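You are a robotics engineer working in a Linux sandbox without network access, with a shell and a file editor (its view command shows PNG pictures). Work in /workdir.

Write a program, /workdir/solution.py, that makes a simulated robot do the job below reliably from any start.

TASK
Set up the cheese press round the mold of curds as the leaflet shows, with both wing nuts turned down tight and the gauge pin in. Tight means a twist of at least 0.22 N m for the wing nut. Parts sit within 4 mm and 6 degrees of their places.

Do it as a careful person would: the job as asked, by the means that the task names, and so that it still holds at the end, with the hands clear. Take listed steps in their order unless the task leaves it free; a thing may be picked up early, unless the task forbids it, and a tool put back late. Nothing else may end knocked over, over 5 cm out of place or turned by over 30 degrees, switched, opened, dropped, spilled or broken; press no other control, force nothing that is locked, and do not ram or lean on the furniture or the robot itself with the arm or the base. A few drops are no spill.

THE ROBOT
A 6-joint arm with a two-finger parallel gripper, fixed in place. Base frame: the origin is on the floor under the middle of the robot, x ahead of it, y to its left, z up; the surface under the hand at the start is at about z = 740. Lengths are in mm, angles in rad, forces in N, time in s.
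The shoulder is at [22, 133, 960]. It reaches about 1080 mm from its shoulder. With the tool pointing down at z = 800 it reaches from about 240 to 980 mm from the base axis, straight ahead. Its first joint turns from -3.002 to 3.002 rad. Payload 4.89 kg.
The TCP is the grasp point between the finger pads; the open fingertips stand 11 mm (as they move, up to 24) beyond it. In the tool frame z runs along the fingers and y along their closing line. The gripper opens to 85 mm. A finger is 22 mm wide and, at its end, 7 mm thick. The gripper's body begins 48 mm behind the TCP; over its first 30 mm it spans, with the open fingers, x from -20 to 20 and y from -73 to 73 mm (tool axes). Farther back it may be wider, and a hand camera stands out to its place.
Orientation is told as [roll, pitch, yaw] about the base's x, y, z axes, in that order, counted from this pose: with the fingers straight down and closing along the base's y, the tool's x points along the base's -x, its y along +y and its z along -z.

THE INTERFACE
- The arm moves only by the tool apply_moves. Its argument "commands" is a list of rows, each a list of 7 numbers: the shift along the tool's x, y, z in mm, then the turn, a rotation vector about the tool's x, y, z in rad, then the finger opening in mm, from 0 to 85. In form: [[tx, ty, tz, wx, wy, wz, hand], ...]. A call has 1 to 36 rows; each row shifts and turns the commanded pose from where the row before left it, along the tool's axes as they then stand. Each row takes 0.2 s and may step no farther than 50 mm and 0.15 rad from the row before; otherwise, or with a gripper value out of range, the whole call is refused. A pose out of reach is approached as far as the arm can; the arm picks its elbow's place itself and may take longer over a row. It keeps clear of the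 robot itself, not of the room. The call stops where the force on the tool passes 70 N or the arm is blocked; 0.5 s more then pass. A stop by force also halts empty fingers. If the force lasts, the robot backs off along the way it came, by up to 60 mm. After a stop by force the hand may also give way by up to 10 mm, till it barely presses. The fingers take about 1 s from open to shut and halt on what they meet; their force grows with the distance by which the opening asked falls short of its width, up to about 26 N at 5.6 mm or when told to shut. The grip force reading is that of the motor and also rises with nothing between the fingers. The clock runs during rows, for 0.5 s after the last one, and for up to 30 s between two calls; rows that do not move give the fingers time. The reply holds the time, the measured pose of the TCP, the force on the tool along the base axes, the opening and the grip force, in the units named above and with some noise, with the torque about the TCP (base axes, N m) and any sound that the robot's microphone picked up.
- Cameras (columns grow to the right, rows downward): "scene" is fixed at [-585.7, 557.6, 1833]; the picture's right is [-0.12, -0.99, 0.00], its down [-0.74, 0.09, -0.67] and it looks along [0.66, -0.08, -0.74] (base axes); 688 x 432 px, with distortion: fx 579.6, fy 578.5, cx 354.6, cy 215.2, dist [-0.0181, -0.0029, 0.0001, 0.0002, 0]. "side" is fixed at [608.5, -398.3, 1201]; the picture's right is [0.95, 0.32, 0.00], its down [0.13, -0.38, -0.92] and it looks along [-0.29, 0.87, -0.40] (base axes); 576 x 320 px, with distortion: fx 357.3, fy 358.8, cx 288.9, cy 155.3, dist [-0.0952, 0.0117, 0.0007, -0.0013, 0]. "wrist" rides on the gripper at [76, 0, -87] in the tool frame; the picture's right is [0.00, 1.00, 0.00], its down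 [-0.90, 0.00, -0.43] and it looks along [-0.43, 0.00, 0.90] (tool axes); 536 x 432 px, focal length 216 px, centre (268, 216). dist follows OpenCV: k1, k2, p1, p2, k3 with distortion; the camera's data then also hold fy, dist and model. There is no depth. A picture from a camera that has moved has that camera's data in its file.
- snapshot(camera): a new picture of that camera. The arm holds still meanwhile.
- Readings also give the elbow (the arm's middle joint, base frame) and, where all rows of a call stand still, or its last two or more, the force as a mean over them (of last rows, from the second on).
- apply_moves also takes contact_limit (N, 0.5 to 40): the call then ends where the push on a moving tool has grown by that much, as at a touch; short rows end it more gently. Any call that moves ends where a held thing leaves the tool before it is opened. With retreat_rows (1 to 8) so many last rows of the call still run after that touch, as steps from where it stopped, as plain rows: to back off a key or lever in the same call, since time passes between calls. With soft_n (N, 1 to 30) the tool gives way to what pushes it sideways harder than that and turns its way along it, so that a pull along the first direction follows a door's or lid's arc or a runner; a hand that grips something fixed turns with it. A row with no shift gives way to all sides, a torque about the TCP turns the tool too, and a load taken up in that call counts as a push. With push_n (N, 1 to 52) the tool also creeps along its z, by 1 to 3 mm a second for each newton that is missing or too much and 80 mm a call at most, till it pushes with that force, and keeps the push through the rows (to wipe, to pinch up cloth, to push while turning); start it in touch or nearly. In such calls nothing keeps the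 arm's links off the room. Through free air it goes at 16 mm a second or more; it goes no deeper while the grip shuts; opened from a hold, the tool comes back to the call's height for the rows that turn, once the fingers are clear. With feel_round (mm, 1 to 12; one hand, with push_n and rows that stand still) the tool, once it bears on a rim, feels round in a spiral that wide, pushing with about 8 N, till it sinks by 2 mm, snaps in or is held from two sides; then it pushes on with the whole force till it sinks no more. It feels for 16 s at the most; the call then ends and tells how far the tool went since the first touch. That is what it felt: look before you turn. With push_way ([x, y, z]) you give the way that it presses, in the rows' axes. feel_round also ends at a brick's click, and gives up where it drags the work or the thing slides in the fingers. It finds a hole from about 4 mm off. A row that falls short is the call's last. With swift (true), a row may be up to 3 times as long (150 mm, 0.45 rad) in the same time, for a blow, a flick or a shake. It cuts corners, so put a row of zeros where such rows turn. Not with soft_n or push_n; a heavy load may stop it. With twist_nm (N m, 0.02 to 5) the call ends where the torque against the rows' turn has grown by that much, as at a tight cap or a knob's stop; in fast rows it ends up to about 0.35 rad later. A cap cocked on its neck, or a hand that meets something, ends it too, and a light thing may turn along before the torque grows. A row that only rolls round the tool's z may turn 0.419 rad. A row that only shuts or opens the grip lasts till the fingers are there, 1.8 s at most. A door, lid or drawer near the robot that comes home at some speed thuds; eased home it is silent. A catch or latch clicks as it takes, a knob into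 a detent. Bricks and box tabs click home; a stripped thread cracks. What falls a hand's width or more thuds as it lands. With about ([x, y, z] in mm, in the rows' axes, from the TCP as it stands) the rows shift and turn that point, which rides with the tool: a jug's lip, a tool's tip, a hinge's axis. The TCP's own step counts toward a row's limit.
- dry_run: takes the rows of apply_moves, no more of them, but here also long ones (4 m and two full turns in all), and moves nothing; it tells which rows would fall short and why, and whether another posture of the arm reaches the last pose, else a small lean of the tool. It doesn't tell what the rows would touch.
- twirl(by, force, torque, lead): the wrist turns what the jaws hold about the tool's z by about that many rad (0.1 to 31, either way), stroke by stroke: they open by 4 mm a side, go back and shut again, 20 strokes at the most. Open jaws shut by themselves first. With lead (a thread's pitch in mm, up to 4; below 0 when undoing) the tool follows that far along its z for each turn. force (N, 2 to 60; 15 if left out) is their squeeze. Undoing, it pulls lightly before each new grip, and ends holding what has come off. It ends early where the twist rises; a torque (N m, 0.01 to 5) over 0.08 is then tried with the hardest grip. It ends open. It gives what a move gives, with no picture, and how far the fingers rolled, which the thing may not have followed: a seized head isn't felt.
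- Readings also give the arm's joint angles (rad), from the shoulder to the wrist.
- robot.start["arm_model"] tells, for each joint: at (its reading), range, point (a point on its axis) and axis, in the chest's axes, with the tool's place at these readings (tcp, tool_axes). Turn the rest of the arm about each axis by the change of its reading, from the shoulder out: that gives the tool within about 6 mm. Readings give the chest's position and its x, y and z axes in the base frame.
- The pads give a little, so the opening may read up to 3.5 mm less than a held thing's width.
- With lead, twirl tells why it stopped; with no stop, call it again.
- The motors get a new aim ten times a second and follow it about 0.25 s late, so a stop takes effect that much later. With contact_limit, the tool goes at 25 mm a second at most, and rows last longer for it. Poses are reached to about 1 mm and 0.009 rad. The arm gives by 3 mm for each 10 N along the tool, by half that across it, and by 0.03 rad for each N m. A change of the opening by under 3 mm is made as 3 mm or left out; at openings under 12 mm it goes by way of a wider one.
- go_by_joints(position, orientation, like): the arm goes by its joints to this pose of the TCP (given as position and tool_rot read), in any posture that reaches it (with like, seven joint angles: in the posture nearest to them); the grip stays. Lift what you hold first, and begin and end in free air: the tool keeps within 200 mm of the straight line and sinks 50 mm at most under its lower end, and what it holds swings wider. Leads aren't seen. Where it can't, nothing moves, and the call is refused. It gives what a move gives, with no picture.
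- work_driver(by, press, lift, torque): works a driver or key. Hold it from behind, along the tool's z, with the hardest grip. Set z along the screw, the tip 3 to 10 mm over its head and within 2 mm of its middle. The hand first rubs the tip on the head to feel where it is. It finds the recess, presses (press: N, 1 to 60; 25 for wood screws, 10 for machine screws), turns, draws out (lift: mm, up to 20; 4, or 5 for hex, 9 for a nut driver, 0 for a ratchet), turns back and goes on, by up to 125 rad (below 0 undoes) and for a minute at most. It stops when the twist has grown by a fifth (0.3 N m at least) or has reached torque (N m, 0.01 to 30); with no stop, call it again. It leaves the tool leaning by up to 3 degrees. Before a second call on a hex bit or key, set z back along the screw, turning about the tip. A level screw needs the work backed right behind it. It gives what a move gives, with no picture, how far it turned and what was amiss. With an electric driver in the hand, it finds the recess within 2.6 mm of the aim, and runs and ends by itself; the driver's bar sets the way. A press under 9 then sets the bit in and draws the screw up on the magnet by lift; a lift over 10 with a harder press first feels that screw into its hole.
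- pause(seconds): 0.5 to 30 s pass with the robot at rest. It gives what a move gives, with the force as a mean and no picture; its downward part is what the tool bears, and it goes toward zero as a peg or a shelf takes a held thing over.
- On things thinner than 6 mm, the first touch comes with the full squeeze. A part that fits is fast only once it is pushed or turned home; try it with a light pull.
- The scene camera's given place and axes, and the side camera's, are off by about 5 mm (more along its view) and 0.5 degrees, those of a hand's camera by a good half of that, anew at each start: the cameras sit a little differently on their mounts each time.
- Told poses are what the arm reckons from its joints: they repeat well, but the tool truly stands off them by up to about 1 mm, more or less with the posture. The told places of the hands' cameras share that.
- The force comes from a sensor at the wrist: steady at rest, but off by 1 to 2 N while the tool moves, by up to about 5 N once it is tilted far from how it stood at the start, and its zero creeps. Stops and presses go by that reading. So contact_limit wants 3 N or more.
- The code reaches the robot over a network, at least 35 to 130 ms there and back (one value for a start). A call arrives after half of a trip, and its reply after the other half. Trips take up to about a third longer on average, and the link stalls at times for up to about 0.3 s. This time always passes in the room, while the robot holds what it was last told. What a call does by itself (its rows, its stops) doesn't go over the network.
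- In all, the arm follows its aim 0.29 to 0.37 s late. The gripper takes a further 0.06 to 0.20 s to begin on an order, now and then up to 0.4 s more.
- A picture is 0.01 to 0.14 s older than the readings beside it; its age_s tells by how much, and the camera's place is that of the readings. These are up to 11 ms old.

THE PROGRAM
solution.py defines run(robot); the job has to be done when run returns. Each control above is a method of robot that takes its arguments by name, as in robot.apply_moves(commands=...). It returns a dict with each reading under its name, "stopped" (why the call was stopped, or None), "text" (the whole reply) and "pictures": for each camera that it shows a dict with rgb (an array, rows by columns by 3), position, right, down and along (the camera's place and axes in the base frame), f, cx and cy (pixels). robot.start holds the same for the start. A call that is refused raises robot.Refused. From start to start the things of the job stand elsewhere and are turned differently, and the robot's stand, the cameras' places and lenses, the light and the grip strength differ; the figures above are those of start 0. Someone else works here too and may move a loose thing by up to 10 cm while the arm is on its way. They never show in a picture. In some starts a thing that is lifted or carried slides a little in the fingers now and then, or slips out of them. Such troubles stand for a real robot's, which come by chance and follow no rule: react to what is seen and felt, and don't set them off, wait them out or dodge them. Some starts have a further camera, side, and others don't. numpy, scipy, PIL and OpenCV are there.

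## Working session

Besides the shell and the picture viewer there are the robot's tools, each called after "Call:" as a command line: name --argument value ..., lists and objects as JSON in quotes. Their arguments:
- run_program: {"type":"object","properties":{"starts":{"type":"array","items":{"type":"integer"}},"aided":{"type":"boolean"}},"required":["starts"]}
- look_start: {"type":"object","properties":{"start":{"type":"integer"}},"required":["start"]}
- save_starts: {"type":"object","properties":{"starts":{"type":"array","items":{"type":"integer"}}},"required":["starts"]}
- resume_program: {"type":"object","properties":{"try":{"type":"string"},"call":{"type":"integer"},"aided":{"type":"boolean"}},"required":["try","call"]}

Start 0 reads:
clock: 0.0
position: [519.7, 272.4, 1102.9]
tool_rot: [0.0, -0.002, 0.0]
ft_force: [0.0, 0.0, 0.0]
torque: [0.0, 0.0, 0.0]
grip_width: 85.3
grip_force: 0.0
joint angles: [0.281, 0.063, 0.0, 1.607, 1.672, 1.571, 0.281]
elbow: [84.0, 13.8, 1384.1]
chest position: [-0.0, 0.0, 959.9]
chest axes: [[1.0, 0.0, 0.0], [0.0, 1.0, 0.0], [0.0, 0.0, 1.0]]
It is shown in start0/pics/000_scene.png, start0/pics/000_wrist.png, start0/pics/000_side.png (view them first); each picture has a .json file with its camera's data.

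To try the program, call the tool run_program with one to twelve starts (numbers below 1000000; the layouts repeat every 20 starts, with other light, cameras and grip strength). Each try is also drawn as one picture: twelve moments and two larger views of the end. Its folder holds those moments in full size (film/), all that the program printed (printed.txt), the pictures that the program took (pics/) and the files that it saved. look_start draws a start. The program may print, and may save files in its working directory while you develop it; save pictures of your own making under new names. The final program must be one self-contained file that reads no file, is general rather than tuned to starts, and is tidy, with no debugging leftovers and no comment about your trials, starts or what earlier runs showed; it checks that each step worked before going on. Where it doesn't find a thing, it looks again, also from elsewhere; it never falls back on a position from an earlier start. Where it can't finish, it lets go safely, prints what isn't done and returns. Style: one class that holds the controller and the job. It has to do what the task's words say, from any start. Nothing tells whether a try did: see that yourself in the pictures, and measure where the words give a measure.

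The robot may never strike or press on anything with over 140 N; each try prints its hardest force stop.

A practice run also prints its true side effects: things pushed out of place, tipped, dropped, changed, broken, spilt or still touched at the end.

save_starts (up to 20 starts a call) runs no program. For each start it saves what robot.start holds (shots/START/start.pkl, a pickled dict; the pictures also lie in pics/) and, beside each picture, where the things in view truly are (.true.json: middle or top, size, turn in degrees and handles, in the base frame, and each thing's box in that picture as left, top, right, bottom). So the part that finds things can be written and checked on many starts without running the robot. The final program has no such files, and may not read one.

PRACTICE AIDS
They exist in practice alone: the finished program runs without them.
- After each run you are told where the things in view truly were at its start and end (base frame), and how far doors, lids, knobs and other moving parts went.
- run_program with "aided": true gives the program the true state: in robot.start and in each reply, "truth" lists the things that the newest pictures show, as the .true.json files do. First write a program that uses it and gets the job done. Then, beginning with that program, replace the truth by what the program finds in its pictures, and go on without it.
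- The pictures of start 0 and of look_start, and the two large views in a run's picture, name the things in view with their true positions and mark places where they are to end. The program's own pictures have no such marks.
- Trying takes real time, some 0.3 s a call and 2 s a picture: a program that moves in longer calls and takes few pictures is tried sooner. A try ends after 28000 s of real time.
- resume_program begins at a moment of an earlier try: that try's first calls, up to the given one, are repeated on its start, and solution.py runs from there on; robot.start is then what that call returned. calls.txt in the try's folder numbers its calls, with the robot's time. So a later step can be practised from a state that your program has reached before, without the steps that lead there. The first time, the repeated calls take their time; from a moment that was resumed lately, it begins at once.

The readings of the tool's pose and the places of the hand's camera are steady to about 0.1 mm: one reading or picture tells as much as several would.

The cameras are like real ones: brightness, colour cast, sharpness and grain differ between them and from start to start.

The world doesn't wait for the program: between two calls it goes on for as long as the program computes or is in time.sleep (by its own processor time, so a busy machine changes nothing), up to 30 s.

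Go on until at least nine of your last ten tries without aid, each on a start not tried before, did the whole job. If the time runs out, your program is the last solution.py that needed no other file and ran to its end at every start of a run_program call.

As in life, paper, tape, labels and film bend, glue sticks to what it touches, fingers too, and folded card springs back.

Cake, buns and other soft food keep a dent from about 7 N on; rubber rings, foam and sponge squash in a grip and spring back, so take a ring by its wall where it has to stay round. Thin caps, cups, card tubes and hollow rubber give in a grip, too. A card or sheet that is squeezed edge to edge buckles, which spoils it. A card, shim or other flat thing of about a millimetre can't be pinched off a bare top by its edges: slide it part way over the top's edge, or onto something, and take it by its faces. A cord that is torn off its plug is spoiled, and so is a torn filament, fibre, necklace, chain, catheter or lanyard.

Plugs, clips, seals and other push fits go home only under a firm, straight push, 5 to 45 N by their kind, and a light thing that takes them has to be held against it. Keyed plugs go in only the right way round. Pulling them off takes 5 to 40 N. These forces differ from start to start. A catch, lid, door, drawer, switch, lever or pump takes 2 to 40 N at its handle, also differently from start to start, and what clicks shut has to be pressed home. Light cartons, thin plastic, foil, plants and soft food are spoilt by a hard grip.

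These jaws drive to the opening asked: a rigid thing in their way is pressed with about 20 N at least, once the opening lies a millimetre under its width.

```bash
cd /workdir; ls -laR . | head -50; cat start0/pics/*.json
```

```text
.:
total 16
drwxr-xr-x  4 agent agent 4096 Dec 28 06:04 .
drwxr-xr-x 22 root  root  4096 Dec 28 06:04 ..
drwxr-xr-x  2 agent agent 4096 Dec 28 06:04 pics
drwxr-xr-x  3 agent agent 4096 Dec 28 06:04 start0

./pics:
total 8
drwxr-xr-x 2 agent agent 4096 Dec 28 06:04 .
drwxr-xr-x 4 agent agent 4096 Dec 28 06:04 ..

./start0:
total 12
drwxr-xr-x 3 agent agent 4096 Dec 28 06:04 .
drwxr-xr-x 4 agent agent 4096 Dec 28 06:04 ..
drwxr-xr-x 2 agent agent 4096 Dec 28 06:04 pics

./start0/pics:
total 1156
drwxr-xr-x 2 agent agent   4096 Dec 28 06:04 .
drwxr-xr-x 3 agent agent   4096 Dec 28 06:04 ..
-rw-r--r-- 1 agent agent    275 Jan  1  1970 000_scene.json
-rw-r--r-- 1 agent agent 481052 Jan  1  1970 000_scene.png
-rw-r--r-- 1 agent agent    275 Jan  1  1970 000_side.json
-rw-r--r-- 1 agent agent 311620 Jan  1  1970 000_side.png
-rw-r--r-- 1 agent agent    190 Jan  1  1970 000_wrist.json
-rw-r--r-- 1 agent agent 362780 Jan  1  1970 000_wrist.png
{"position": [-585.7, 557.6, 1833.0], "right": [-0.1184, -0.993, 0.0], "down": [-0.7377, 0.088, -0.6694], "along": [0.6647, -0.0793, -0.7429], "f": 579.6, "cx": 354.6, "cy": 215.2, "fy": 578.5, "dist": [-0.0181, -0.0029, 0.0001, 0.0002, 0], "model": "radial", "age_s": 0.085}{"position": [608.5, -398.3, 1201.0], "right": [0.9469, 0.3215, 0.0], "down": [0.1296, -0.3817, -0.9152], "along": [-0.2942, 0.8666, -0.4031], "f": 357.3, "cx": 288.9, "cy": 155.3, "fy": 358.8, "dist": [-0.0952, 0.0117, 0.0007, -0.0013, 0], "model": "radial", "age_s": 0.057}{"position": [443.0, 272.6, 1188.3], "right": [-0.0006, 1.0, 0.0],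 "down": [0.9015, 0.0005, 0.4329], "along": [0.4329, 0.0003, -0.9015], "f": 215.9, "cx": 268.0, "cy": 216.0, "age_s": 0.046}
```

View /workdir/start0/pics/000_scene.png

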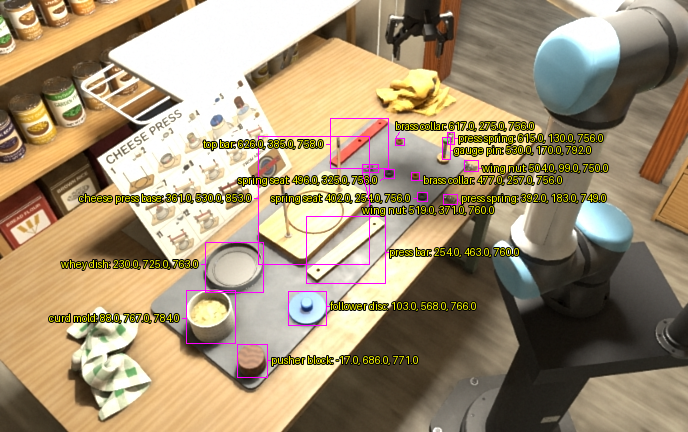

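View /workdir/start0/pics/000_wrist.png

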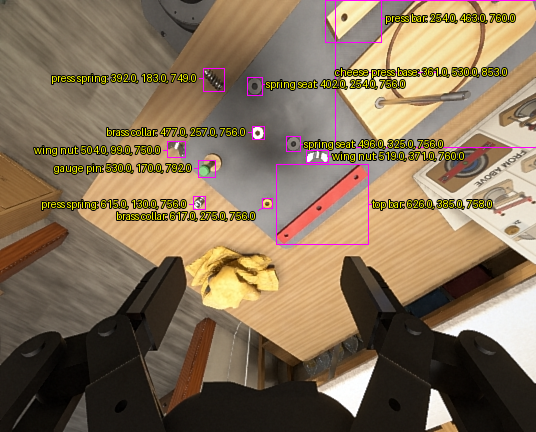

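View /workdir/start0/pics/000_side.png

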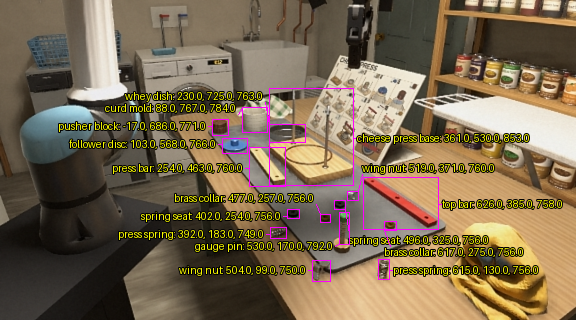

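Call:
save_starts --starts '[0,1,2,3,4,5,6,7,8,9,10,11,12,13,14,15,16,17,18,19]'

```text
shots/0: start.pkl, pics/000_scene.true.json, pics/000_wrist.true.json, pics/000_side.true.json
shots/1: start.pkl, pics/000_scene.true.json, pics/000_wrist.true.json, pics/000_side.true.json
shots/2: start.pkl, pics/000_scene.true.json, pics/000_wrist.true.json, pics/000_side.true.json
shots/3: start.pkl, pics/000_scene.true.json, pics/000_wrist.true.json, pics/000_side.true.json
shots/4: start.pkl, pics/000_scene.true.json, pics/000_wrist.true.json, pics/000_side.true.json
shots/5: start.pkl, pics/000_scene.true.json, pics/000_wrist.true.json, pics/000_side.true.json
shots/6: start.pkl, pics/000_scene.true.json, pics/000_wrist.true.json, pics/000_side.true.json
shots/7: start.pkl, pics/000_scene.true.json, pics/000_wrist.true.json, pics/000_side.true.json
shots/8: start.pkl, pics/000_scene.true.json, pics/000_wrist.true.json, pics/000_side.true.json
shots/9: start.pkl, pics/000_scene.true.json, pics/000_wrist.true.json, pics/000_side.true.json
shots/10: start.pkl, pics/000_scene.true.json, pics/000_wrist.true.json, pics/000_side.true.json
shots/11: start.pkl, pics/000_scene.true.json, pics/000_wrist.true.json, pics/000_side.true.json
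shots/12: start.pkl, pics/000_scene.true.json, pics/000_wrist.true.json, pics/000_side.true.json
shots/13: start.pkl, pics/000_scene.true.json, pics/000_wrist.true.json, pics/000_side.true.json
shots/14: start.pkl, pics/000_scene.true.json, pics/000_wrist.true.json, pics/000_side.true.json
shots/15: start.pkl, pics/000_scene.true.json, pics/000_wrist.true.json, pics/000_side.true.json
shots/16: start.pkl, pics/000_scene.true.json, pics/000_wrist.true.json, pics/000_side.true.json
shots/17: start.pkl, pics/000_scene.true.json, pics/000_wrist.true.json, pics/000_side.true.json
shots/18: start.pkl, pics/000_scene.true.json, pics/000_wrist.true.json, pics/000_side.true.json
shots/19: start.pkl, pics/000_scene.true.json, pics/000_wrist.true.json, pics/000_side.true.json
```

```bash
cd /workdir; ls -R shots | head -40; cat shots/0/pics/*scene*.true.json; nproc; free -g; python3 -V; pip list 2>/dev/null
```

```text
shots:
0
1
10
11
12
13
14
15
16
17
18
19
2
3
4
5
6
7
8
9

shots/0:
pics
start.pkl

shots/0/pics:
000_scene.json
000_scene.png
000_scene.true.json
000_side.json
000_side.png
000_side.true.json
000_wrist.json
000_wrist.png
000_wrist.true.json

shots/1:
pics
start.pkl
{"time_s": 0.0, "things": [{"name": "cheese press base", "centre": [361.0, 530.0, 853.0], "size": [260.0, 150.0, 202.0], "yaw": -45.0, "tilt": 0, "foot_top_z": [752.0, 954.0], "box": [258, 136, 369, 264]}, {"name": "whey dish", "centre": [230.0, 725.0, 763.0], "size": [130.0, 130.0, 22.0], "yaw": -45.0, "tilt": 0, "foot_top_z": [752.0, 774.0], "box": [205, 242, 263, 292]}, {"name": "curd mold", "centre": [88.0, 767.0, 784.0], "size": [90.0, 90.0, 65.0], "yaw": -45.0, "tilt": 0, "foot_top_z": [752.0, 817.0], "box": [186, 290, 235, 343]}, {"name": "follower disc", "centre": [103.0, 568.0, 766.0], "size": [82.0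, 82.0, 29.0], "yaw": 113.0, "tilt": 0, "foot_top_z": [752.0, 781.0], "box": [288, 291, 326, 325]}, {"name": "pusher block", "centre": [-17.0, 686.0, 771.0], "size": [54.0, 54.0, 38.0], "yaw": -63.0, "tilt": 0, "foot_top_z": [752.0, 790.0], "box": [237, 344, 267, 377]}, {"name": "press bar", "centre": [254.0, 463.0, 760.0], "size": [230.0, 34.0, 16.0], "yaw": 130.0, "tilt": 0, "foot_top_z": [752.0, 768.0], "box": [306, 216, 385, 283]}, {"name": "top bar", "centre": [626.0, 385.0, 758.0], "size": [230.0, 28.0, 12.0], "yaw": -45.0, "tilt": 0, "foot_top_z": [752.0, 764.0], "box": [330, 118, 388, 168]}, {"name": "spring seat", "centre": [402.0, 254.0, 756.0], "size": [26.0, 26.0, 8.0], "yaw": -137.0, "tilt": 0, "foot_top_z": [752.0, 760.0], "box": [417, 192, 427, 201]}, {"name": "press spring", "centre": [615.0, 130.0, 756.0], "size": [18.0, 18.0, 32.0], "yaw": 123.0, "tilt": 0, "foot_top_z": [740.0, 772.0], "box": [447, 132, 454, 144]}, {"name": "brass collar", "centre": [477.0, 257.0, 756.0], "size": [22.0, 22.0, 8.0], "yaw": -87.0, "tilt": 0, "foot_top_z": [752.0, 760.0], "box": [411, 172, 419, 180]}, {"name": "spring seat", "centre": [496.0, 325.0, 756.0], "size": [26.0, 26.0, 8.0], "yaw": 73.0, "tilt": 0, "foot_top_z": [752.0, 760.0], "box": [384, 169, 394, 178]}, {"name": "press spring", "centre": [392.0, 183.0, 749.0], "size": [18.0, 18.0, 32.0], "yaw": 135.0, "tilt": 90, "foot_top_z": [736.0, 761.0], "box": [443, 194, 457, 204]}, {"name": "brass collar", "centre": [617.0, 275.0, 756.0], "size": [22.0, 22.0, 8.0], "yaw": -102.0, "tilt": 0, "foot_top_z": [752.0, 760.0], "box": [395, 138, 404, 145]}, {"name": "gauge pin", "centre": [530.0, 170.0, 792.0], "size": [18.0, 18.0, 80.0], "yaw": -45.0, "tilt": 0, "foot_top_z": [752.0, 832.0], "box": [442, 137, 450, 159]}, {"name":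 "wing nut", "centre": [504.0, 99.0, 750.0], "size": [42.0, 17.0, 21.0], "yaw": 66.0, "tilt": 82, "foot_top_z": [732.0, 768.0], "box": [464, 160, 478, 171]}, {"name": "wing nut", "centre": [519.0, 371.0, 760.0], "size": [42.0, 17.0, 21.0], "yaw": 90.0, "tilt": 90, "foot_top_z": [752.0, 769.0], "box": [362, 164, 378, 172]}]}2
               total        used        free      shared  buff/cache   available
Mem:               3           0           3           0           0           3
Swap:              0           0           0
Python 3.13.15
```

```bash
cd /workdir; cat > tool_list.py <<'E'
import json,pickle,sys
for s in range(20):
    d=pickle.load(open(f'shots/{s}/start.pkl','rb'))
    print('==',s,d['position'],d['tool_rot'],list(d['pictures'].keys()), d['pictures']['scene']['position'], d['pictures']['wrist']['rgb'].shape,d['pictures']['scene']['rgb'].shape)
    t={}
    T=json.load(open(f'shots/{s}/pics/000_scene.true.json'))['things']
    for x in T: print('   ',x['name'],x['centre'],x['size'],x['yaw'],x['tilt'],x['foot_top_z'])
E
python3 tool_list.py | head -150; python3 -c "
import pickle
d=pickle.load(open('shots/0/start.pkl','rb'))
for k,v in d.items():
    if k!='pictures': print(k,v)
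import numpy,scipy,cv2,PIL;print(numpy.__version__,scipy.__version__,cv2.__version__)
"
```

```text
== 0 [519.7, 272.4, 1102.9] [0.0, -0.002, 0.0] ['scene', 'wrist', 'side'] [-585.7  557.6 1833. ] (432, 536, 3) (432, 688, 3)
    cheese press base [361.0, 530.0, 853.0] [260.0, 150.0, 202.0] -45.0 0 [752.0, 954.0]
    whey dish [230.0, 725.0, 763.0] [130.0, 130.0, 22.0] -45.0 0 [752.0, 774.0]
    curd mold [88.0, 767.0, 784.0] [90.0, 90.0, 65.0] -45.0 0 [752.0, 817.0]
    follower disc [103.0, 568.0, 766.0] [82.0, 82.0, 29.0] 113.0 0 [752.0, 781.0]
    pusher block [-17.0, 686.0, 771.0] [54.0, 54.0, 38.0] -63.0 0 [752.0, 790.0]
    press bar [254.0, 463.0, 760.0] [230.0, 34.0, 16.0] 130.0 0 [752.0, 768.0]
    top bar [626.0, 385.0, 758.0] [230.0, 28.0, 12.0] -45.0 0 [752.0, 764.0]
    spring seat [402.0, 254.0, 756.0] [26.0, 26.0, 8.0] -137.0 0 [752.0, 760.0]
    press spring [615.0, 130.0, 756.0] [18.0, 18.0, 32.0] 123.0 0 [740.0, 772.0]
    brass collar [477.0, 257.0, 756.0] [22.0, 22.0, 8.0] -87.0 0 [752.0, 760.0]
    spring seat [496.0, 325.0, 756.0] [26.0, 26.0, 8.0] 73.0 0 [752.0, 760.0]
    press spring [392.0, 183.0, 749.0] [18.0, 18.0, 32.0] 135.0 90 [736.0, 761.0]
    brass collar [617.0, 275.0, 756.0] [22.0, 22.0, 8.0] -102.0 0 [752.0, 760.0]
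    gauge pin [530.0, 170.0, 792.0] [18.0, 18.0, 80.0] -45.0 0 [752.0, 832.0]
    wing nut [504.0, 99.0, 750.0] [42.0, 17.0, 21.0] 66.0 82 [732.0, 768.0]
    wing nut [519.0, 371.0, 760.0] [42.0, 17.0, 21.0] 90.0 90 [752.0, 769.0]
== 1 [405.0, 208.3, 1046.7] [0.0, 0.0, 0.0] ['scene', 'wrist', 'side'] [-791.3  824.  1580.1] (432, 536, 3) (432, 688, 3)
    cheese press base [396.0, 566.0, 853.0] [260.0, 150.0, 202.0] -45.0 0 [752.0, 954.0]
    whey dish [265.0, 760.0, 763.0] [130.0, 130.0, 22.0] -45.0 0 [752.0, 774.0]
    curd mold [124.0, 803.0, 784.0] [90.0, 90.0, 65.0] -45.0 0 [752.0, 817.0]
    follower disc [87.0, 580.0, 764.0] [82.0, 82.0, 29.0] 153.0 14 [737.0, 790.0]
    pusher block [6.0, 785.0, 768.0] [54.0, 54.0, 38.0] 117.0 24 [737.0, 799.0]
    press bar [337.0, 422.0, 760.0] [230.0, 34.0, 16.0] -34.0 0 [752.0, 768.0]
    top bar [661.0, 421.0, 758.0] [230.0, 28.0, 12.0] -45.0 0 [752.0, 764.0]
    spring seat [675.0, 244.0, 753.0] [26.0, 26.0, 8.0] 40.0 52 [739.0, 767.0]
    press spring [454.0, 301.0, 768.0] [18.0, 18.0, 32.0] 149.0 0 [752.0, 784.0]
    brass collar [637.0, 282.0, 756.0] [22.0, 22.0, 8.0] 127.0 0 [752.0, 760.0]
    spring seat [598.0, 416.0, 756.0] [26.0, 26.0, 8.0] 120.0 0 [752.0, 760.0]
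    press spring [554.0, 158.0, 768.0] [18.0, 18.0, 32.0] 135.0 0 [752.0, 784.0]
    brass collar [706.0, 304.0, 756.0] [22.0, 22.0, 8.0] -94.0 0 [752.0, 760.0]
    gauge pin [566.0, 205.0, 792.0] [18.0, 18.0, 80.0] -45.0 0 [752.0, 832.0]
    wing nut [445.0, 197.0, 749.0] [42.0, 17.0, 21.0] -175.0 90 [740.0, 757.0]
    wing nut [648.0, 198.0, 749.0] [42.0, 17.0, 21.0] -89.0 89 [734.0, 764.0]
== 2 [448.3, 341.7, 1018.5] [0.0, 0.0, 0.0] ['scene', 'wrist', 'side'] [-489.1  939.2 1664.1] (432, 536, 3) (432, 688, 3)
    cheese press base [573.0, 582.0, 853.0] [260.0, 150.0, 202.0] 133.0 0 [752.0, 954.0]
    whey dish [406.0, 760.0, 763.0] [130.0, 130.0, 22.0] -45.0 0 [752.0, 774.0]
    curd mold [265.0, 803.0, 784.0] [90.0, 90.0, 65.0] -45.0 0 [752.0, 817.0]
    follower disc [293.0, 654.0, 766.0] [82.0, 82.0, 29.0] -45.0 0 [752.0, 781.0]
    pusher block [179.0, 679.0, 771.0] [54.0, 54.0, 38.0] -32.0 0 [752.0, 790.0]
    press bar [374.0, 492.0, 760.0] [230.0, 34.0, 16.0] -18.0 0 [752.0, 768.0]
    top bar [802.0, 421.0, 758.0] [230.0, 28.0, 12.0] -45.0 0 [752.0, 764.0]
    spring seat [626.0, 173.0, 744.0] [26.0, 26.0, 8.0] 2.0 0 [740.0, 748.0]
    press spring [781.0, 365.0, 768.0] [18.0, 18.0, 32.0] -108.0 0 [752.0, 784.0]
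    brass collar [780.0, 274.0, 756.0] [22.0, 22.0, 8.0] -148.0 0 [752.0, 760.0]
    spring seat [589.0, 308.0, 756.0] [26.0, 26.0, 8.0] -68.0 0 [752.0, 760.0]
    press spring [542.0, 292.0, 768.0] [18.0, 18.0, 32.0] 157.0 0 [752.0, 784.0]
    brass collar [621.0, 233.0, 756.0] [22.0, 22.0, 8.0] 60.0 0 [752.0, 760.0]
    gauge pin [707.0, 205.0, 792.0] [18.0, 18.0, 80.0] -45.0 0 [752.0, 832.0]
    wing nut [663.0, 304.0, 760.0] [42.0, 17.0, 21.0] 31.0 90 [752.0, 769.0]
    wing nut [694.0, 447.0, 760.0] [42.0, 17.0, 21.0] -142.0 90 [752.0, 769.0]
== 3 [565.6, 312.9, 1012.6] [0.0, 0.0, 0.002] ['scene', 'wrist', 'side'] [-304.1  665.  1611. ] (432, 536, 3) (432, 688, 3)
    cheese press base [431.0, 601.0, 853.0] [260.0, 150.0, 202.0] -45.0 0 [752.0, 954.0]
    whey dish [301.0, 795.0, 763.0] [130.0, 130.0, 22.0] -45.0 0 [752.0, 774.0]
    curd mold [159.0, 838.0, 784.0] [90.0, 90.0, 65.0] -45.0 0 [752.0, 817.0]
    follower disc [123.0, 615.0, 764.0] [82.0, 82.0, 29.0] -55.0 14 [738.0, 789.0]
    pusher block [215.0, 684.0, 771.0] [54.0, 54.0, 38.0] -34.0 0 [752.0, 790.0]
    press bar [325.0, 495.0, 760.0] [230.0, 34.0, 16.0] -45.0 0 [752.0, 768.0]
    top bar [697.0, 456.0, 758.0] [230.0, 28.0, 12.0] -45.0 0 [752.0, 764.0]
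    spring seat [675.0, 273.0, 756.0] [26.0, 26.0, 8.0] -72.0 0 [752.0, 760.0]
    press spring [641.0, 451.0, 768.0] [18.0, 18.0, 32.0] -60.0 0 [752.0, 784.0]
    brass collar [643.0, 165.0, 744.0] [22.0, 22.0, 8.0] -133.0 0 [740.0, 748.0]
    spring seat [422.0, 264.0, 744.0] [26.0, 26.0, 8.0] -75.0 0 [740.0, 748.0]
    press spring [576.0, 486.0, 768.0] [18.0, 18.0, 32.0] 93.0 0 [752.0, 784.0]
    brass collar [679.0, 209.0, 744.0] [22.0, 22.0, 8.0] -56.0 0 [740.0, 748.0]
    gauge pin [601.0, 240.0, 792.0] [18.0, 18.0, 80.0] -45.0 0 [752.0, 832.0]
    wing nut [438.0, 324.0, 760.0] [42.0, 17.0, 21.0] -14.0 90 [752.0, 769.0]
    wing nut [516.0, 332.0, 760.0] [42.0, 17.0, 21.0] -132.0 90 [752.0, 769.0]
== 4 [207.5, 423.8, 1020.9] [0.002, 0.0, 0.0] ['scene', 'wrist', 'side'] [ 887.3  581.8 1674.7] (432, 536, 3) (432, 688, 3)
    cheese press base [396.0, 566.0, 853.0] [260.0, 150.0, 202.0] -45.0 0 [752.0, 954.0]
    whey dish [265.0, 760.0, 763.0] [130.0, 130.0, 22.0] -45.0 0 [752.0, 774.0]
    curd mold [124.0, 803.0, 784.0] [90.0, 90.0, 65.0] -45.0 0 [752.0, 817.0]
    follower disc [147.0, 612.0, 766.0] [82.0, 82.0, 29.0] 30.0 0 [752.0, 781.0]
    pusher block [-32.0, 744.0, 769.0] [54.0, 54.0, 38.0] -171.0 26 [735.0, 803.0]
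    press bar [290.0, 460.0, 760.0] [230.0, 34.0, 16.0] -45.0 0 [752.0, 768.0]
    top bar [661.0, 421.0, 758.0] [230.0, 28.0, 12.0] -45.0 0 [752.0, 764.0]
    spring seat [571.0, 320.0, 756.0] [26.0, 26.0, 8.0] 178.0 0 [752.0, 760.0]
    press spring [491.0, 155.0, 756.0] [18.0, 18.0, 32.0] -31.0 0 [740.0, 772.0]
    brass collar [618.0, 204.0, 756.0] [22.0, 22.0, 8.0] -154.0 0 [752.0, 760.0]
    spring seat [428.0, 230.0, 744.0] [26.0, 26.0, 8.0] 41.0 0 [740.0, 748.0]
    press spring [633.0, 257.0, 768.0] [18.0, 18.0, 32.0] 166.0 0 [752.0, 784.0]
    brass collar [545.0, 264.0, 756.0] [22.0, 22.0, 8.0] -121.0 0 [752.0, 760.0]
    gauge pin [566.0, 205.0, 792.0] [18.0, 18.0, 80.0] -45.0 0 [752.0, 832.0]
    wing nut [619.0, 348.0, 760.0] [42.0, 17.0, 21.0] 175.0 90 [747.0, 774.0]
    wing nut [580.0, 161.0, 760.0] [42.0, 17.0, 21.0] -58.0 90 [747.0, 774.0]
== 5 [153.0, 433.7, 1092.1] [0.0, 0.0, 0.0] ['scene', 'wrist', 'side'] [ 578.1 -188.6 1445.9] (432, 536, 3) (432, 688, 3)
    cheese press base [431.0, 672.0, 853.0] [260.0, 150.0, 202.0] -45.0 0 [752.0, 954.0]
    whey dish [301.0, 866.0, 763.0] [130.0, 130.0, 22.0] -45.0 0 [752.0, 774.0]
    curd mold [159.0, 909.0, 784.0] [90.0, 90.0, 65.0] -45.0 0 [752.0, 817.0]
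    follower disc [127.0, 668.0, 762.0] [82.0, 82.0, 29.0] 46.0 12 [740.0, 785.0]
    pusher block [58.0, 850.0, 771.0] [54.0, 54.0, 38.0] 25.0 0 [752.0, 790.0]
    press bar [325.0, 566.0, 760.0] [230.0, 34.0, 16.0] -45.0 0 [752.0, 768.0]
    top bar [762.0, 481.0, 758.0] [230.0, 28.0, 12.0] -129.0 0 [752.0, 764.0]
    spring seat [509.0, 260.0, 744.0] [26.0, 26.0, 8.0] 132.0 0 [740.0, 748.0]
    press spring [648.0, 572.0, 768.0] [18.0, 18.0, 32.0] 84.0 0 [752.0, 784.0]
    brass collar [506.0, 337.0, 756.0] [22.0, 22.0, 8.0] 158.0 0 [752.0, 760.0]
    spring seat [509.0, 448.0, 756.0] [26.0, 26.0, 8.0] -39.0 0 [752.0, 760.0]
    press spring [462.0, 306.0, 756.0] [18.0, 18.0, 32.0] -52.0 0 [740.0, 772.0]
    brass collar [674.0, 359.0, 756.0] [22.0, 22.0, 8.0] -24.0 0 [752.0, 760.0]
    gauge pin [601.0, 311.0, 792.0] [18.0, 18.0, 80.0] -45.0 0 [752.0, 832.0]
    wing nut [477.0, 399.0, 760.0] [42.0, 17.0, 21.0] -133.0 90 [752.0, 769.0]
    wing nut [629.0, 387.0, 760.0] [42.0, 17.0, 21.0] -45.0 90 [752.0, 769.0]
== 6 [560.5, -2.8, 1100.0] [0.002, 0.002, -0.002] ['scene', 'wrist', 'side'] [-199.9  644.5 1647.5] (432, 536, 3) (432, 688, 3)
    cheese press base [431.0, 530.0, 853.0] [260.0, 150.0, 202.0] -45.0 0 [752.0, 954.0]
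    whey dish [301.0, 725.0, 763.0] [130.0, 130.0, 22.0] -45.0 0 [752.0, 774.0]
    curd mold [159.0, 767.0, 784.0] [90.0, 90.0, 65.0] -45.0 0 [752.0, 817.0]
    follower disc [155.0, 562.0, 766.0] [82.0, 82.0, 29.0] 155.0 0 [752.0, 781.0]
    pusher block [66.0, 637.0, 771.0] [54.0, 54.0, 38.0] -40.0 0 [752.0, 790.0]
    press bar [308.0, 442.0, 760.0] [230.0, 34.0, 16.0] -49.0 0 [752.0, 768.0]
    top bar [697.0, 385.0, 758.0] [230.0, 28.0, 12.0] -45.0 0 [752.0, 764.0]
    spring seat [580.0, 272.0, 756.0] [26.0, 26.0, 8.0] 5.0 0 [752.0, 760.0]
    press spring [673.0, 141.0, 749.0] [18.0, 18.0, 32.0] 44.0 90 [738.0, 760.0]
    brass collar [476.0, 165.0, 744.0] [22.0, 22.0, 8.0] 173.0 0 [740.0, 748.0]
    spring seat [749.0, 234.0, 744.0] [26.0, 26.0, 8.0] -63.0 0 [740.0, 748.0]
    press spring [649.0, 297.0, 768.0] [18.0, 18.0, 32.0] -19.0 0 [752.0, 784.0]
    brass collar [423.0, 255.0, 751.0] [22.0, 22.0, 8.0] -15.0 52 [736.0, 766.0]
    gauge pin [601.0, 170.0, 792.0] [18.0, 18.0, 80.0] -45.0 0 [752.0, 832.0]
    wing nut [640.0, 221.0, 760.0] [42.0, 17.0, 21.0] -127.0 90 [752.0, 769.0]
    wing nut [601.0, 113.0, 760.0] [42.0, 17.0, 21.0] -58.0 90 [752.0, 769.0]
== 7 [425.4, 309.7, 1030.1] [0.0, 0.0, 0.0] ['scene', 'wrist', 'side'] [ 433.1 -678.4 1628.4] (432, 536, 3) (432, 688, 3)
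    cheese press base [467.0, 495.0, 853.0] [260.0, 150.0, 202.0] -45.0 0 [752.0, 954.0]
    whey dish [336.0, 689.0, 763.0] [130.0, 130.0, 22.0] -45.0 0 [752.0, 774.0]
    curd mold [194.0, 732.0, 784.0] [90.0, 90.0, 65.0] -45.0 0 [752.0, 817.0]
    follower disc [198.0, 571.0, 766.0] [82.0, 82.0, 29.0] -72.0 0 [752.0, 781.0]
    pusher block [88.0, 656.0, 771.0] [54.0, 54.0, 38.0] -33.0 0 [752.0, 790.0]
    press bar [361.0, 389.0, 760.0] [230.0, 34.0, 16.0] -45.0 0 [752.0, 768.0]
    top bar [732.0, 350.0, 758.0] [230.0, 28.0, 12.0] -45.0 0 [752.0, 764.0]
    spring seat [653.0, 360.0, 756.0] [26.0, 26.0, 8.0] -77.0 0 [752.0, 760.0]
    press spring [678.0, 122.0, 768.0] [18.0, 18.0, 32.0] -108.0 0 [752.0, 784.0]
    brass collar [833.0, 241.0, 744.0] [22.0, 22.0, 8.0] 38.0 0 [740.0, 748.0]
    spring seat [659.0, 36.0, 744.0] [26.0, 26.0, 8.0] -53.0 0 [740.0, 748.0]
    press spring [735.0, 214.0, 768.0] [18.0, 18.0, 32.0] -176.0 0 [752.0, 784.0]
    brass collar [694.0, 294.0, 756.0] [22.0, 22.0, 8.0] 143.0 0 [752.0, 760.0]
    gauge pin [636.0, 134.0, 792.0] [18.0, 18.0, 80.0] -45.0 0 [752.0, 832.0]
    wing nut [516.0, 158.0, 750.0] [42.0, 17.0, 21.0] 47.0 89 [734.0, 767.0]
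    wing nut [730.0, 147.0, 749.0] [42.0, 17.0, 21.0] 72.0 139 [736.0, 763.0]
== 8 [185.1, 490.4, 1104.5] [0.0, 0.0, 0.0] ['scene', 'wrist', 'side'] [ 520.5   72.7 1651.6] (432, 536, 3) (432, 688, 3)
    cheese press base [467.0, 707.0, 853.0] [260.0, 150.0, 202.0] -45.0 0 [752.0, 954.0]
    whey dish [336.0, 902.0, 763.0] [130.0, 130.0, 22.0] -45.0 0 [752.0, 774.0]
    curd mold [194.0, 944.0, 784.0] [90.0, 90.0, 65.0] -45.0 0 [752.0, 817.0]
    follower disc [223.0, 795.0, 766.0] [82.0, 82.0, 29.0] -45.0 0 [752.0, 781.0]
    pusher block [78.0, 805.0, 768.0] [54.0, 54.0, 38.0] -148.0 23 [738.0, 798.0]
    press bar [328.0, 636.0, 760.0] [230.0, 34.0, 16.0] -61.0 0 [752.0, 768.0]
    top bar [728.0, 593.0, 758.0] [230.0, 28.0, 12.0] 142.0 0 [752.0, 764.0]
    spring seat [709.0, 520.0, 756.0] [26.0, 26.0, 8.0] 103.0 0 [752.0, 760.0]
    press spring [530.0, 431.0, 768.0] [18.0, 18.0, 32.0] -178.0 0 [752.0, 784.0]
    brass collar [734.0, 423.0, 756.0] [22.0, 22.0, 8.0] -150.0 0 [752.0, 760.0]
    spring seat [627.0, 271.0, 752.0] [26.0, 26.0, 8.0] -3.0 50 [737.0, 767.0]
    press spring [559.0, 304.0, 749.0] [18.0, 18.0, 32.0] -44.0 90 [738.0, 760.0]
    brass collar [764.0, 479.0, 756.0] [22.0, 22.0, 8.0] -162.0 0 [752.0, 760.0]
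stopped None
text clock: 0.0
position: [519.7, 272.4, 1102.9]
tool_rot: [0.0, -0.002, 0.0]
ft_force: [0.0, 0.0, 0.0]
torque: [0.0, 0.0, 0.0]
grip_width: 85.3
grip_force: 0.0
joint angles: [0.281, 0.063, 0.0, 1.607, 1.672, 1.571, 0.281]
elbow: [84.0, 13.8, 1384.1]
chest position: [-0.0, 0.0, 959.9]
chest axes: [[1.0, 0.0, 0.0], [0.0, 1.0, 0.0], [0.0, 0.0, 1.0]]
clock 0.0
position [519.7, 272.4, 1102.9]
tool_rot [0.0, -0.002, 0.0]
ft_force [0.0, 0.0, 0.0]
torque [0.0, 0.0, 0.0]
grip_width 85.3
grip_force 0.0
joint angles [0.281, 0.063, 0.0, 1.607, 1.672, 1.571, 0.281]
elbow [84.0, 13.8, 1384.1]
chest position [-0.0, 0.0, 959.9]
chest axes [[1.0, 0.0, 0.0], [0.0, 1.0, 0.0], [0.0, 0.0, 1.0]]
arm_model {'at': [0.2817, 0.06336, 0.0, 1.6078, 1.67272, 1.57167, 0.28117], 'range': [[-2.96706, 2.96706], [-1.65806, 1.95477], [0.0, 0.0], [0.03491, 2.86234], [-1.15192, 4.76475], [-2.96706, 2.96706], [-3.05433, 3.05433]], 'point': [[60.0, 0.0, 0.0], [21.6, 132.6, 0.0], [21.6, 132.6, 0.0], [83.9, 14.2, 424.1], [458.6, 122.6, 384.9], [423.2, 244.6, 384.9], [519.5, 272.4, 285.1]], 'axis': [[0.0, 0.0, 1.0], [-0.278, 0.9606, 0.0], [0.0, 0.0, 0.0], [-0.278, 0.9606, 0.0], [0.278, -0.9606, 0.0], [-0.9606, -0.278, -0.0017], [0.0018, -0.0003, -1.0]], 'slides': [False, False, False, False, False, False, False], 'tcp': [519.7, 272.4, 143.0], 'tool_axes': [[-1.0, -0.0005, -0.0018], [-0.0005, 1.0, -0.0003], [0.0018, -0.0003, -1.0]]}
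2.3.5 1.16.1 4.12.0Traceback (most recent call last):
  File "/workdir/tool_list.py", line 7, in <module>
    for x in T: print('   ',x['name'],x['centre'],x['size'],x['yaw'],x['tilt'],x['foot_top_z'])
                ~~~~~^^^^^^^^^^^^^^^^^^^^^^^^^^^^^^^^^^^^^^^^^^^^^^^^^^^^^^^^^^^^^^^^^^^^^^^^^^
BrokenPipeError: [Errno 32] Broken pipe
```

```bash
cd /workdir; python3 -c "
import cv2,numpy as np
for name,rng in (('a',range(0,9)),('b',range(9,18))):
    ims=[cv2.resize(cv2.imread(f'shots/{s}/pics/000_scene.png'),(688,432)) for s in rng]
    cv2.imwrite(f'pics/m_{name}.png',np.vstack([np.hstack(ims[i*3:i*3+3]) for i in range(3)]))
"
```

```text
(no output)
```

View /workdir/pics/m_a.png

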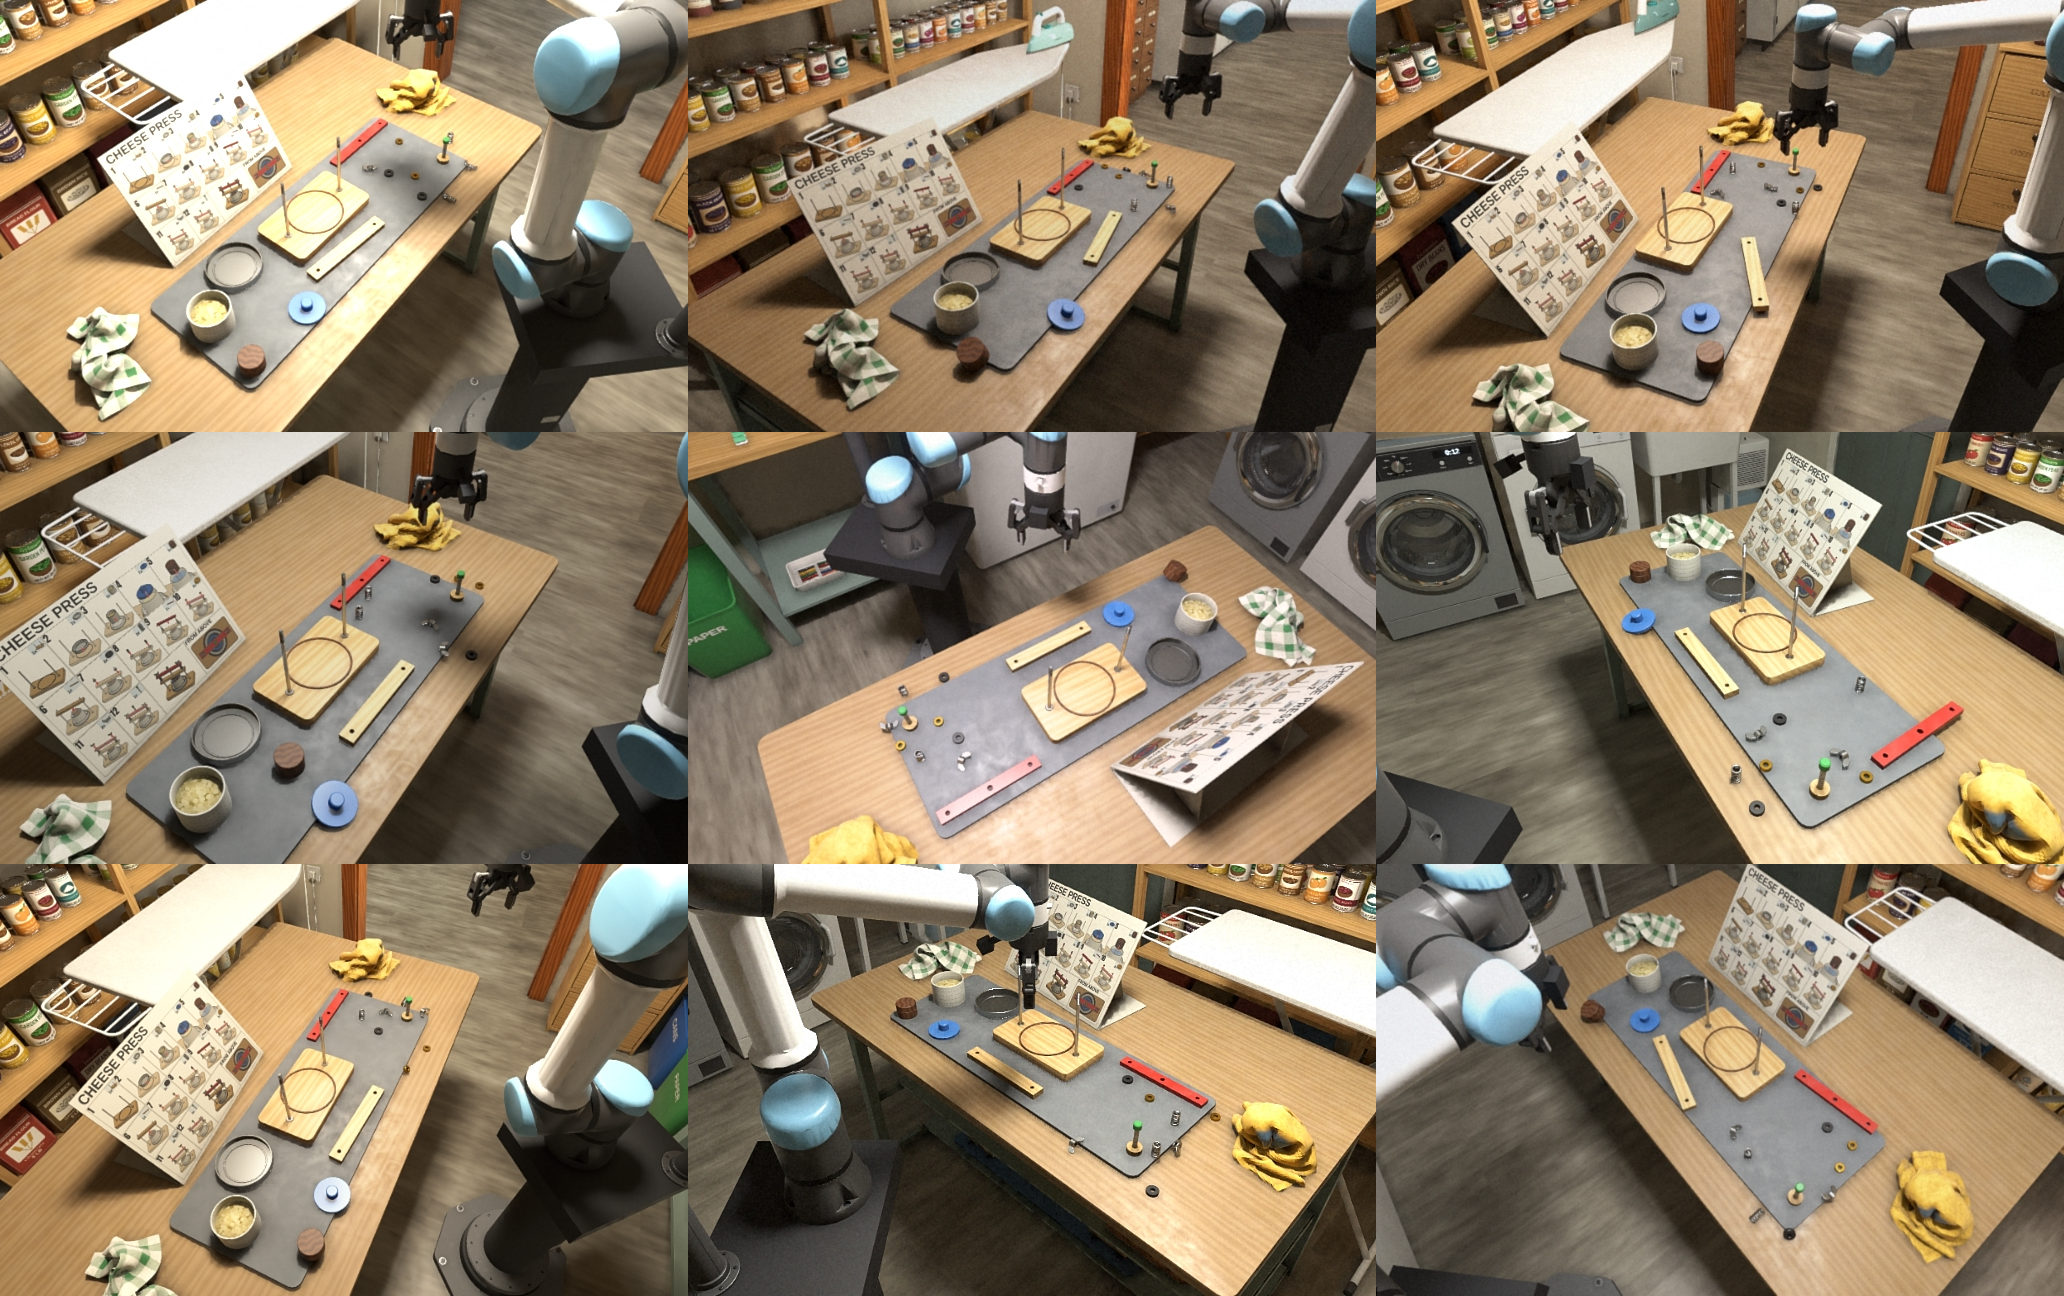

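```bash
cd /workdir; cat > tool_list.py <<'E'
import json,pickle,sys
import numpy as np
for s in range(20):
    d=pickle.load(open(f'shots/{s}/start.pkl','rb'))
    T=[]
    for c in ('scene','wrist','side'):
        try:
            for x in json.load(open(f'shots/{s}/pics/000_{c}.true.json'))['things']:
                if not any(y['name']==x['name'] and y['centre']==x['centre'] for y in T): T.append(x)
        except FileNotFoundError: pass
    json.dump(T,open(f'shots/{s}/all.json','w'))
    ab={'cheese press base':'BASE','whey dish':'dish','curd mold':'mold','follower disc':'foll','pusher block':'push','press bar':'pbar','top bar':'tbar','spring seat':'seat','press spring':'spr','brass collar':'col','gauge pin':'pin','wing nut':'nut'}
    print('==',s,d['position'],len(T),round(d['pictures']['wrist']['f']),' '.join(f"{ab.get(x['name'],x['name'])}({x['centre'][0]:.0f},{x['centre'][1]:.0f},{x['centre'][2]:.0f}"+(f" y{x['yaw']:.0f}" if x['name'] in('cheese press base','press bar','top bar') else '')+(f" T{x['tilt']}" if x['tilt'] else '')+')' for x in sorted(T,key=lambda x:x['name'])))
E
python3 tool_list.py
```

```text
== 0 [519.7, 272.4, 1102.9] 16 216 col(477,257,756) col(617,275,756) BASE(361,530,853 y-45) mold(88,767,784) foll(103,568,766) pin(530,170,792) pbar(254,463,760 y130) spr(615,130,756) spr(392,183,749 T90) push(-17,686,771) seat(402,254,756) seat(496,325,756) tbar(626,385,758 y-45) dish(230,725,763) nut(504,99,750 T82) nut(519,371,760 T90)
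== 1 [405.0, 208.3, 1046.7] 16 216 col(637,282,756) col(706,304,756) BASE(396,566,853 y-45) mold(124,803,784) foll(87,580,764 T14) pin(566,205,792) pbar(337,422,760 y-34) spr(454,301,768) spr(554,158,768) push(6,785,768 T24) seat(675,244,753 T52) seat(598,416,756) tbar(661,421,758 y-45) dish(265,760,763) nut(445,197,749 T90) nut(648,198,749 T89)
== 2 [448.3, 341.7, 1018.5] 16 216 col(780,274,756) col(621,233,756) BASE(573,582,853 y133) mold(265,803,784) foll(293,654,766) pin(707,205,792) pbar(374,492,760 y-18) spr(781,365,768) spr(542,292,768) push(179,679,771) seat(626,173,744) seat(589,308,756) tbar(802,421,758 y-45) dish(406,760,763) nut(663,304,760 T90) nut(694,447,760 T90)
== 3 [565.6, 312.9, 1012.6] 16 216 col(643,165,744) col(679,209,744) BASE(431,601,853 y-45) mold(159,838,784) foll(123,615,764 T14) pin(601,240,792) pbar(325,495,760 y-45) spr(641,451,768) spr(576,486,768) push(215,684,771) seat(675,273,756) seat(422,264,744) tbar(697,456,758 y-45) dish(301,795,763) nut(438,324,760 T90) nut(516,332,760 T90)
== 4 [207.5, 423.8, 1020.9] 16 216 col(618,204,756) col(545,264,756) BASE(396,566,853 y-45) mold(124,803,784) foll(147,612,766) pin(566,205,792) pbar(290,460,760 y-45) spr(491,155,756) spr(633,257,768) push(-32,744,769 T26) seat(571,320,756) seat(428,230,744) tbar(661,421,758 y-45) dish(265,760,763) nut(619,348,760 T90) nut(580,161,760 T90)
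== 5 [153.0, 433.7, 1092.1] 16 216 col(506,337,756) col(674,359,756) BASE(431,672,853 y-45) mold(159,909,784) foll(127,668,762 T12) pin(601,311,792) pbar(325,566,760 y-45) spr(648,572,768) spr(462,306,756) push(58,850,771) seat(509,260,744) seat(509,448,756) tbar(762,481,758 y-129) dish(301,866,763) nut(477,399,760 T90) nut(629,387,760 T90)
== 6 [560.5, -2.8, 1100.0] 16 216 col(476,165,744) col(423,255,751 T52) BASE(431,530,853 y-45) mold(159,767,784) foll(155,562,766) pin(601,170,792) pbar(308,442,760 y-49) spr(673,141,749 T90) spr(649,297,768) push(66,637,771) seat(580,272,756) seat(749,234,744) tbar(697,385,758 y-45) dish(301,725,763) nut(640,221,760 T90) nut(601,113,760 T90)
== 7 [425.4, 309.7, 1030.1] 16 216 col(833,241,744) col(694,294,756) BASE(467,495,853 y-45) mold(194,732,784) foll(198,571,766) pin(636,134,792) pbar(361,389,760 y-45) spr(678,122,768) spr(735,214,768) push(88,656,771) seat(653,360,756) seat(659,36,744) tbar(732,350,758 y-45) dish(336,689,763) nut(516,158,750 T89) nut(730,147,749 T139)
== 8 [185.1, 490.4, 1104.5] 16 216 col(734,423,756) col(764,479,756) BASE(467,707,853 y-45) mold(194,944,784) foll(223,795,766) pin(636,346,792) pbar(328,636,760 y-61) spr(530,431,768) spr(559,304,749 T90) push(78,805,768 T23) seat(709,520,756) seat(627,271,752 T50) tbar(728,593,758 y142) dish(336,902,763) nut(496,488,760 T90) nut(711,362,760 T90)
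== 9 [403.2, 488.1, 1053.6] 16 216 col(605,259,756) col(665,272,756) BASE(537,495,853 y-45) mold(265,732,784) foll(285,459,765 T16) pin(707,134,792) pbar(484,366,760 y136) spr(594,130,756) spr(614,198,768) push(163,603,771) seat(694,395,756) seat(751,308,756) tbar(802,350,758 y-45) dish(406,690,763) nut(678,172,760 T90) nut(682,82,760 T90)
== 10 [380.6, 381.0, 1083.8] 16 216 col(687,179,756) col(762,145,744) BASE(431,460,853 y-45) mold(159,697,784) foll(164,518,766) pin(601,99,792) pbar(350,305,760 y130) spr(498,48,756) spr(687,125,768) push(19,566,766 T16) seat(508,175,756) seat(555,258,756) tbar(724,314,758 y-148) dish(301,654,763) nut(480,226,760 T90) nut(615,11,748 T90)
== 11 [261.9, 515.8, 1036.8] 16 216 col(697,274,756) col(573,326,756) BASE(502,672,853 y-45) mold(230,909,784) foll(258,760,766) pin(672,311,792) pbar(365,587,760 y-69) spr(768,460,768) spr(460,363,756) push(154,720,766 T18) seat(640,360,756) seat(732,411,756) tbar(767,527,758 y-45) dish(371,866,763) nut(660,514,760 T90) nut(549,460,760 T90)
== 12 [575.1, 203.8, 1012.2] 16 216 col(619,343,756) col(515,385,756) BASE(502,672,853 y-45) mold(230,909,784) foll(143,727,762 T12) pin(672,311,792) pbar(363,588,760 y-51) spr(677,422,768) spr(569,362,768) push(109,894,767 T20) seat(698,381,756) seat(771,322,744) tbar(721,559,758 y3) dish(371,866,763) nut(582,406,760 T90) nut(537,288,749 T90)
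== 13 [387.5, 331.3, 1101.3] 16 216 col(698,418,756) col(551,200,744) BASE(490,619,853 y-47) mold(194,873,784) foll(176,671,766) pin(636,276,792) pbar(377,524,760 y-46) spr(602,360,768) spr(489,307,756) push(53,835,767 T21) seat(479,358,756) seat(540,392,756) tbar(684,528,758 y-153) dish(336,831,763) nut(592,315,760 T90) nut(622,183,749 T90)
== 14 [405.6, 437.0, 1053.1] 16 216 col(806,213,744) col(544,287,756) BASE(502,530,853 y-45) mold(230,767,784) foll(207,527,763 T13) pin(672,170,792) pbar(395,388,760 y163) spr(674,309,768) spr(661,128,768) push(145,633,771) seat(659,378,756) seat(553,132,744) tbar(749,381,758 y-48) dish(371,725,763) nut(597,204,760 T90) nut(849,261,749 T90)
== 15 [-8.2, 436.2, 1103.2] 16 216 col(467,176,744) col(576,200,744) BASE(361,601,853 y-45) mold(88,838,784) foll(54,614,764 T14) pin(530,241,792) pbar(238,510,760 y-63) spr(639,297,768) spr(447,215,756) push(13,722,771) seat(590,331,756) seat(544,391,756) tbar(626,456,758 y-45) dish(230,796,763) nut(505,279,760 T90) nut(422,279,760 T90)
== 16 [549.5, -110.6, 1105.8] 16 216 col(624,251,756) col(612,101,744) BASE(537,495,853 y-45) mold(265,732,784) foll(223,552,766) pin(707,134,792) pbar(444,348,760 y103) spr(687,365,768) spr(664,333,768) push(128,696,768 T22) seat(776,221,756) seat(820,242,756) tbar(802,350,758 y-45) dish(406,690,763) nut(832,159,749 T90) nut(567,142,749 T90)
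== 17 [317.1, 374.4, 1075.3] 16 216 col(638,262,756) col(438,332,756) BASE(414,583,853 y-46) mold(154,871,784) foll(160,624,766) pin(566,205,792) pbar(327,425,760 y134) spr(409,241,749 T90) spr(559,416,768) push(-28,690,766 T19) seat(525,235,756) seat(396,277,753 T90) tbar(661,421,758 y-45) dish(265,760,763) nut(714,273,750 T143) nut(456,216,750)
== 18 [488.9, 336.1, 1002.6] 16 216 col(519,158,751 T90) col(511,268,756) BASE(361,601,853 y-45) mold(88,838,784) foll(117,689,766) pin(530,241,792) pbar(254,495,760 y-45) spr(566,410,768) spr(638,287,768) push(-32,783,771) seat(474,337,756) seat(381,297,752 T44) tbar(626,456,758 y-45) dish(230,796,763) nut(439,255,760 T90) nut(557,190,750 T83)
== 19 [314.8, 468.9, 1094.9] 16 216 col(471,117,744) col(544,10,744) BASE(467,424,853 y-45) mold(194,661,784) foll(200,398,764 T14) pin(636,64,792) pbar(407,265,760 y-24) spr(602,146,768) spr(787,158,768) push(60,534,767 T20) seat(496,51,744) seat(616,224,756) tbar(718,311,758 y145) dish(336,619,763) nut(602,-14,748 T90) nut(694,209,760 T90)
```

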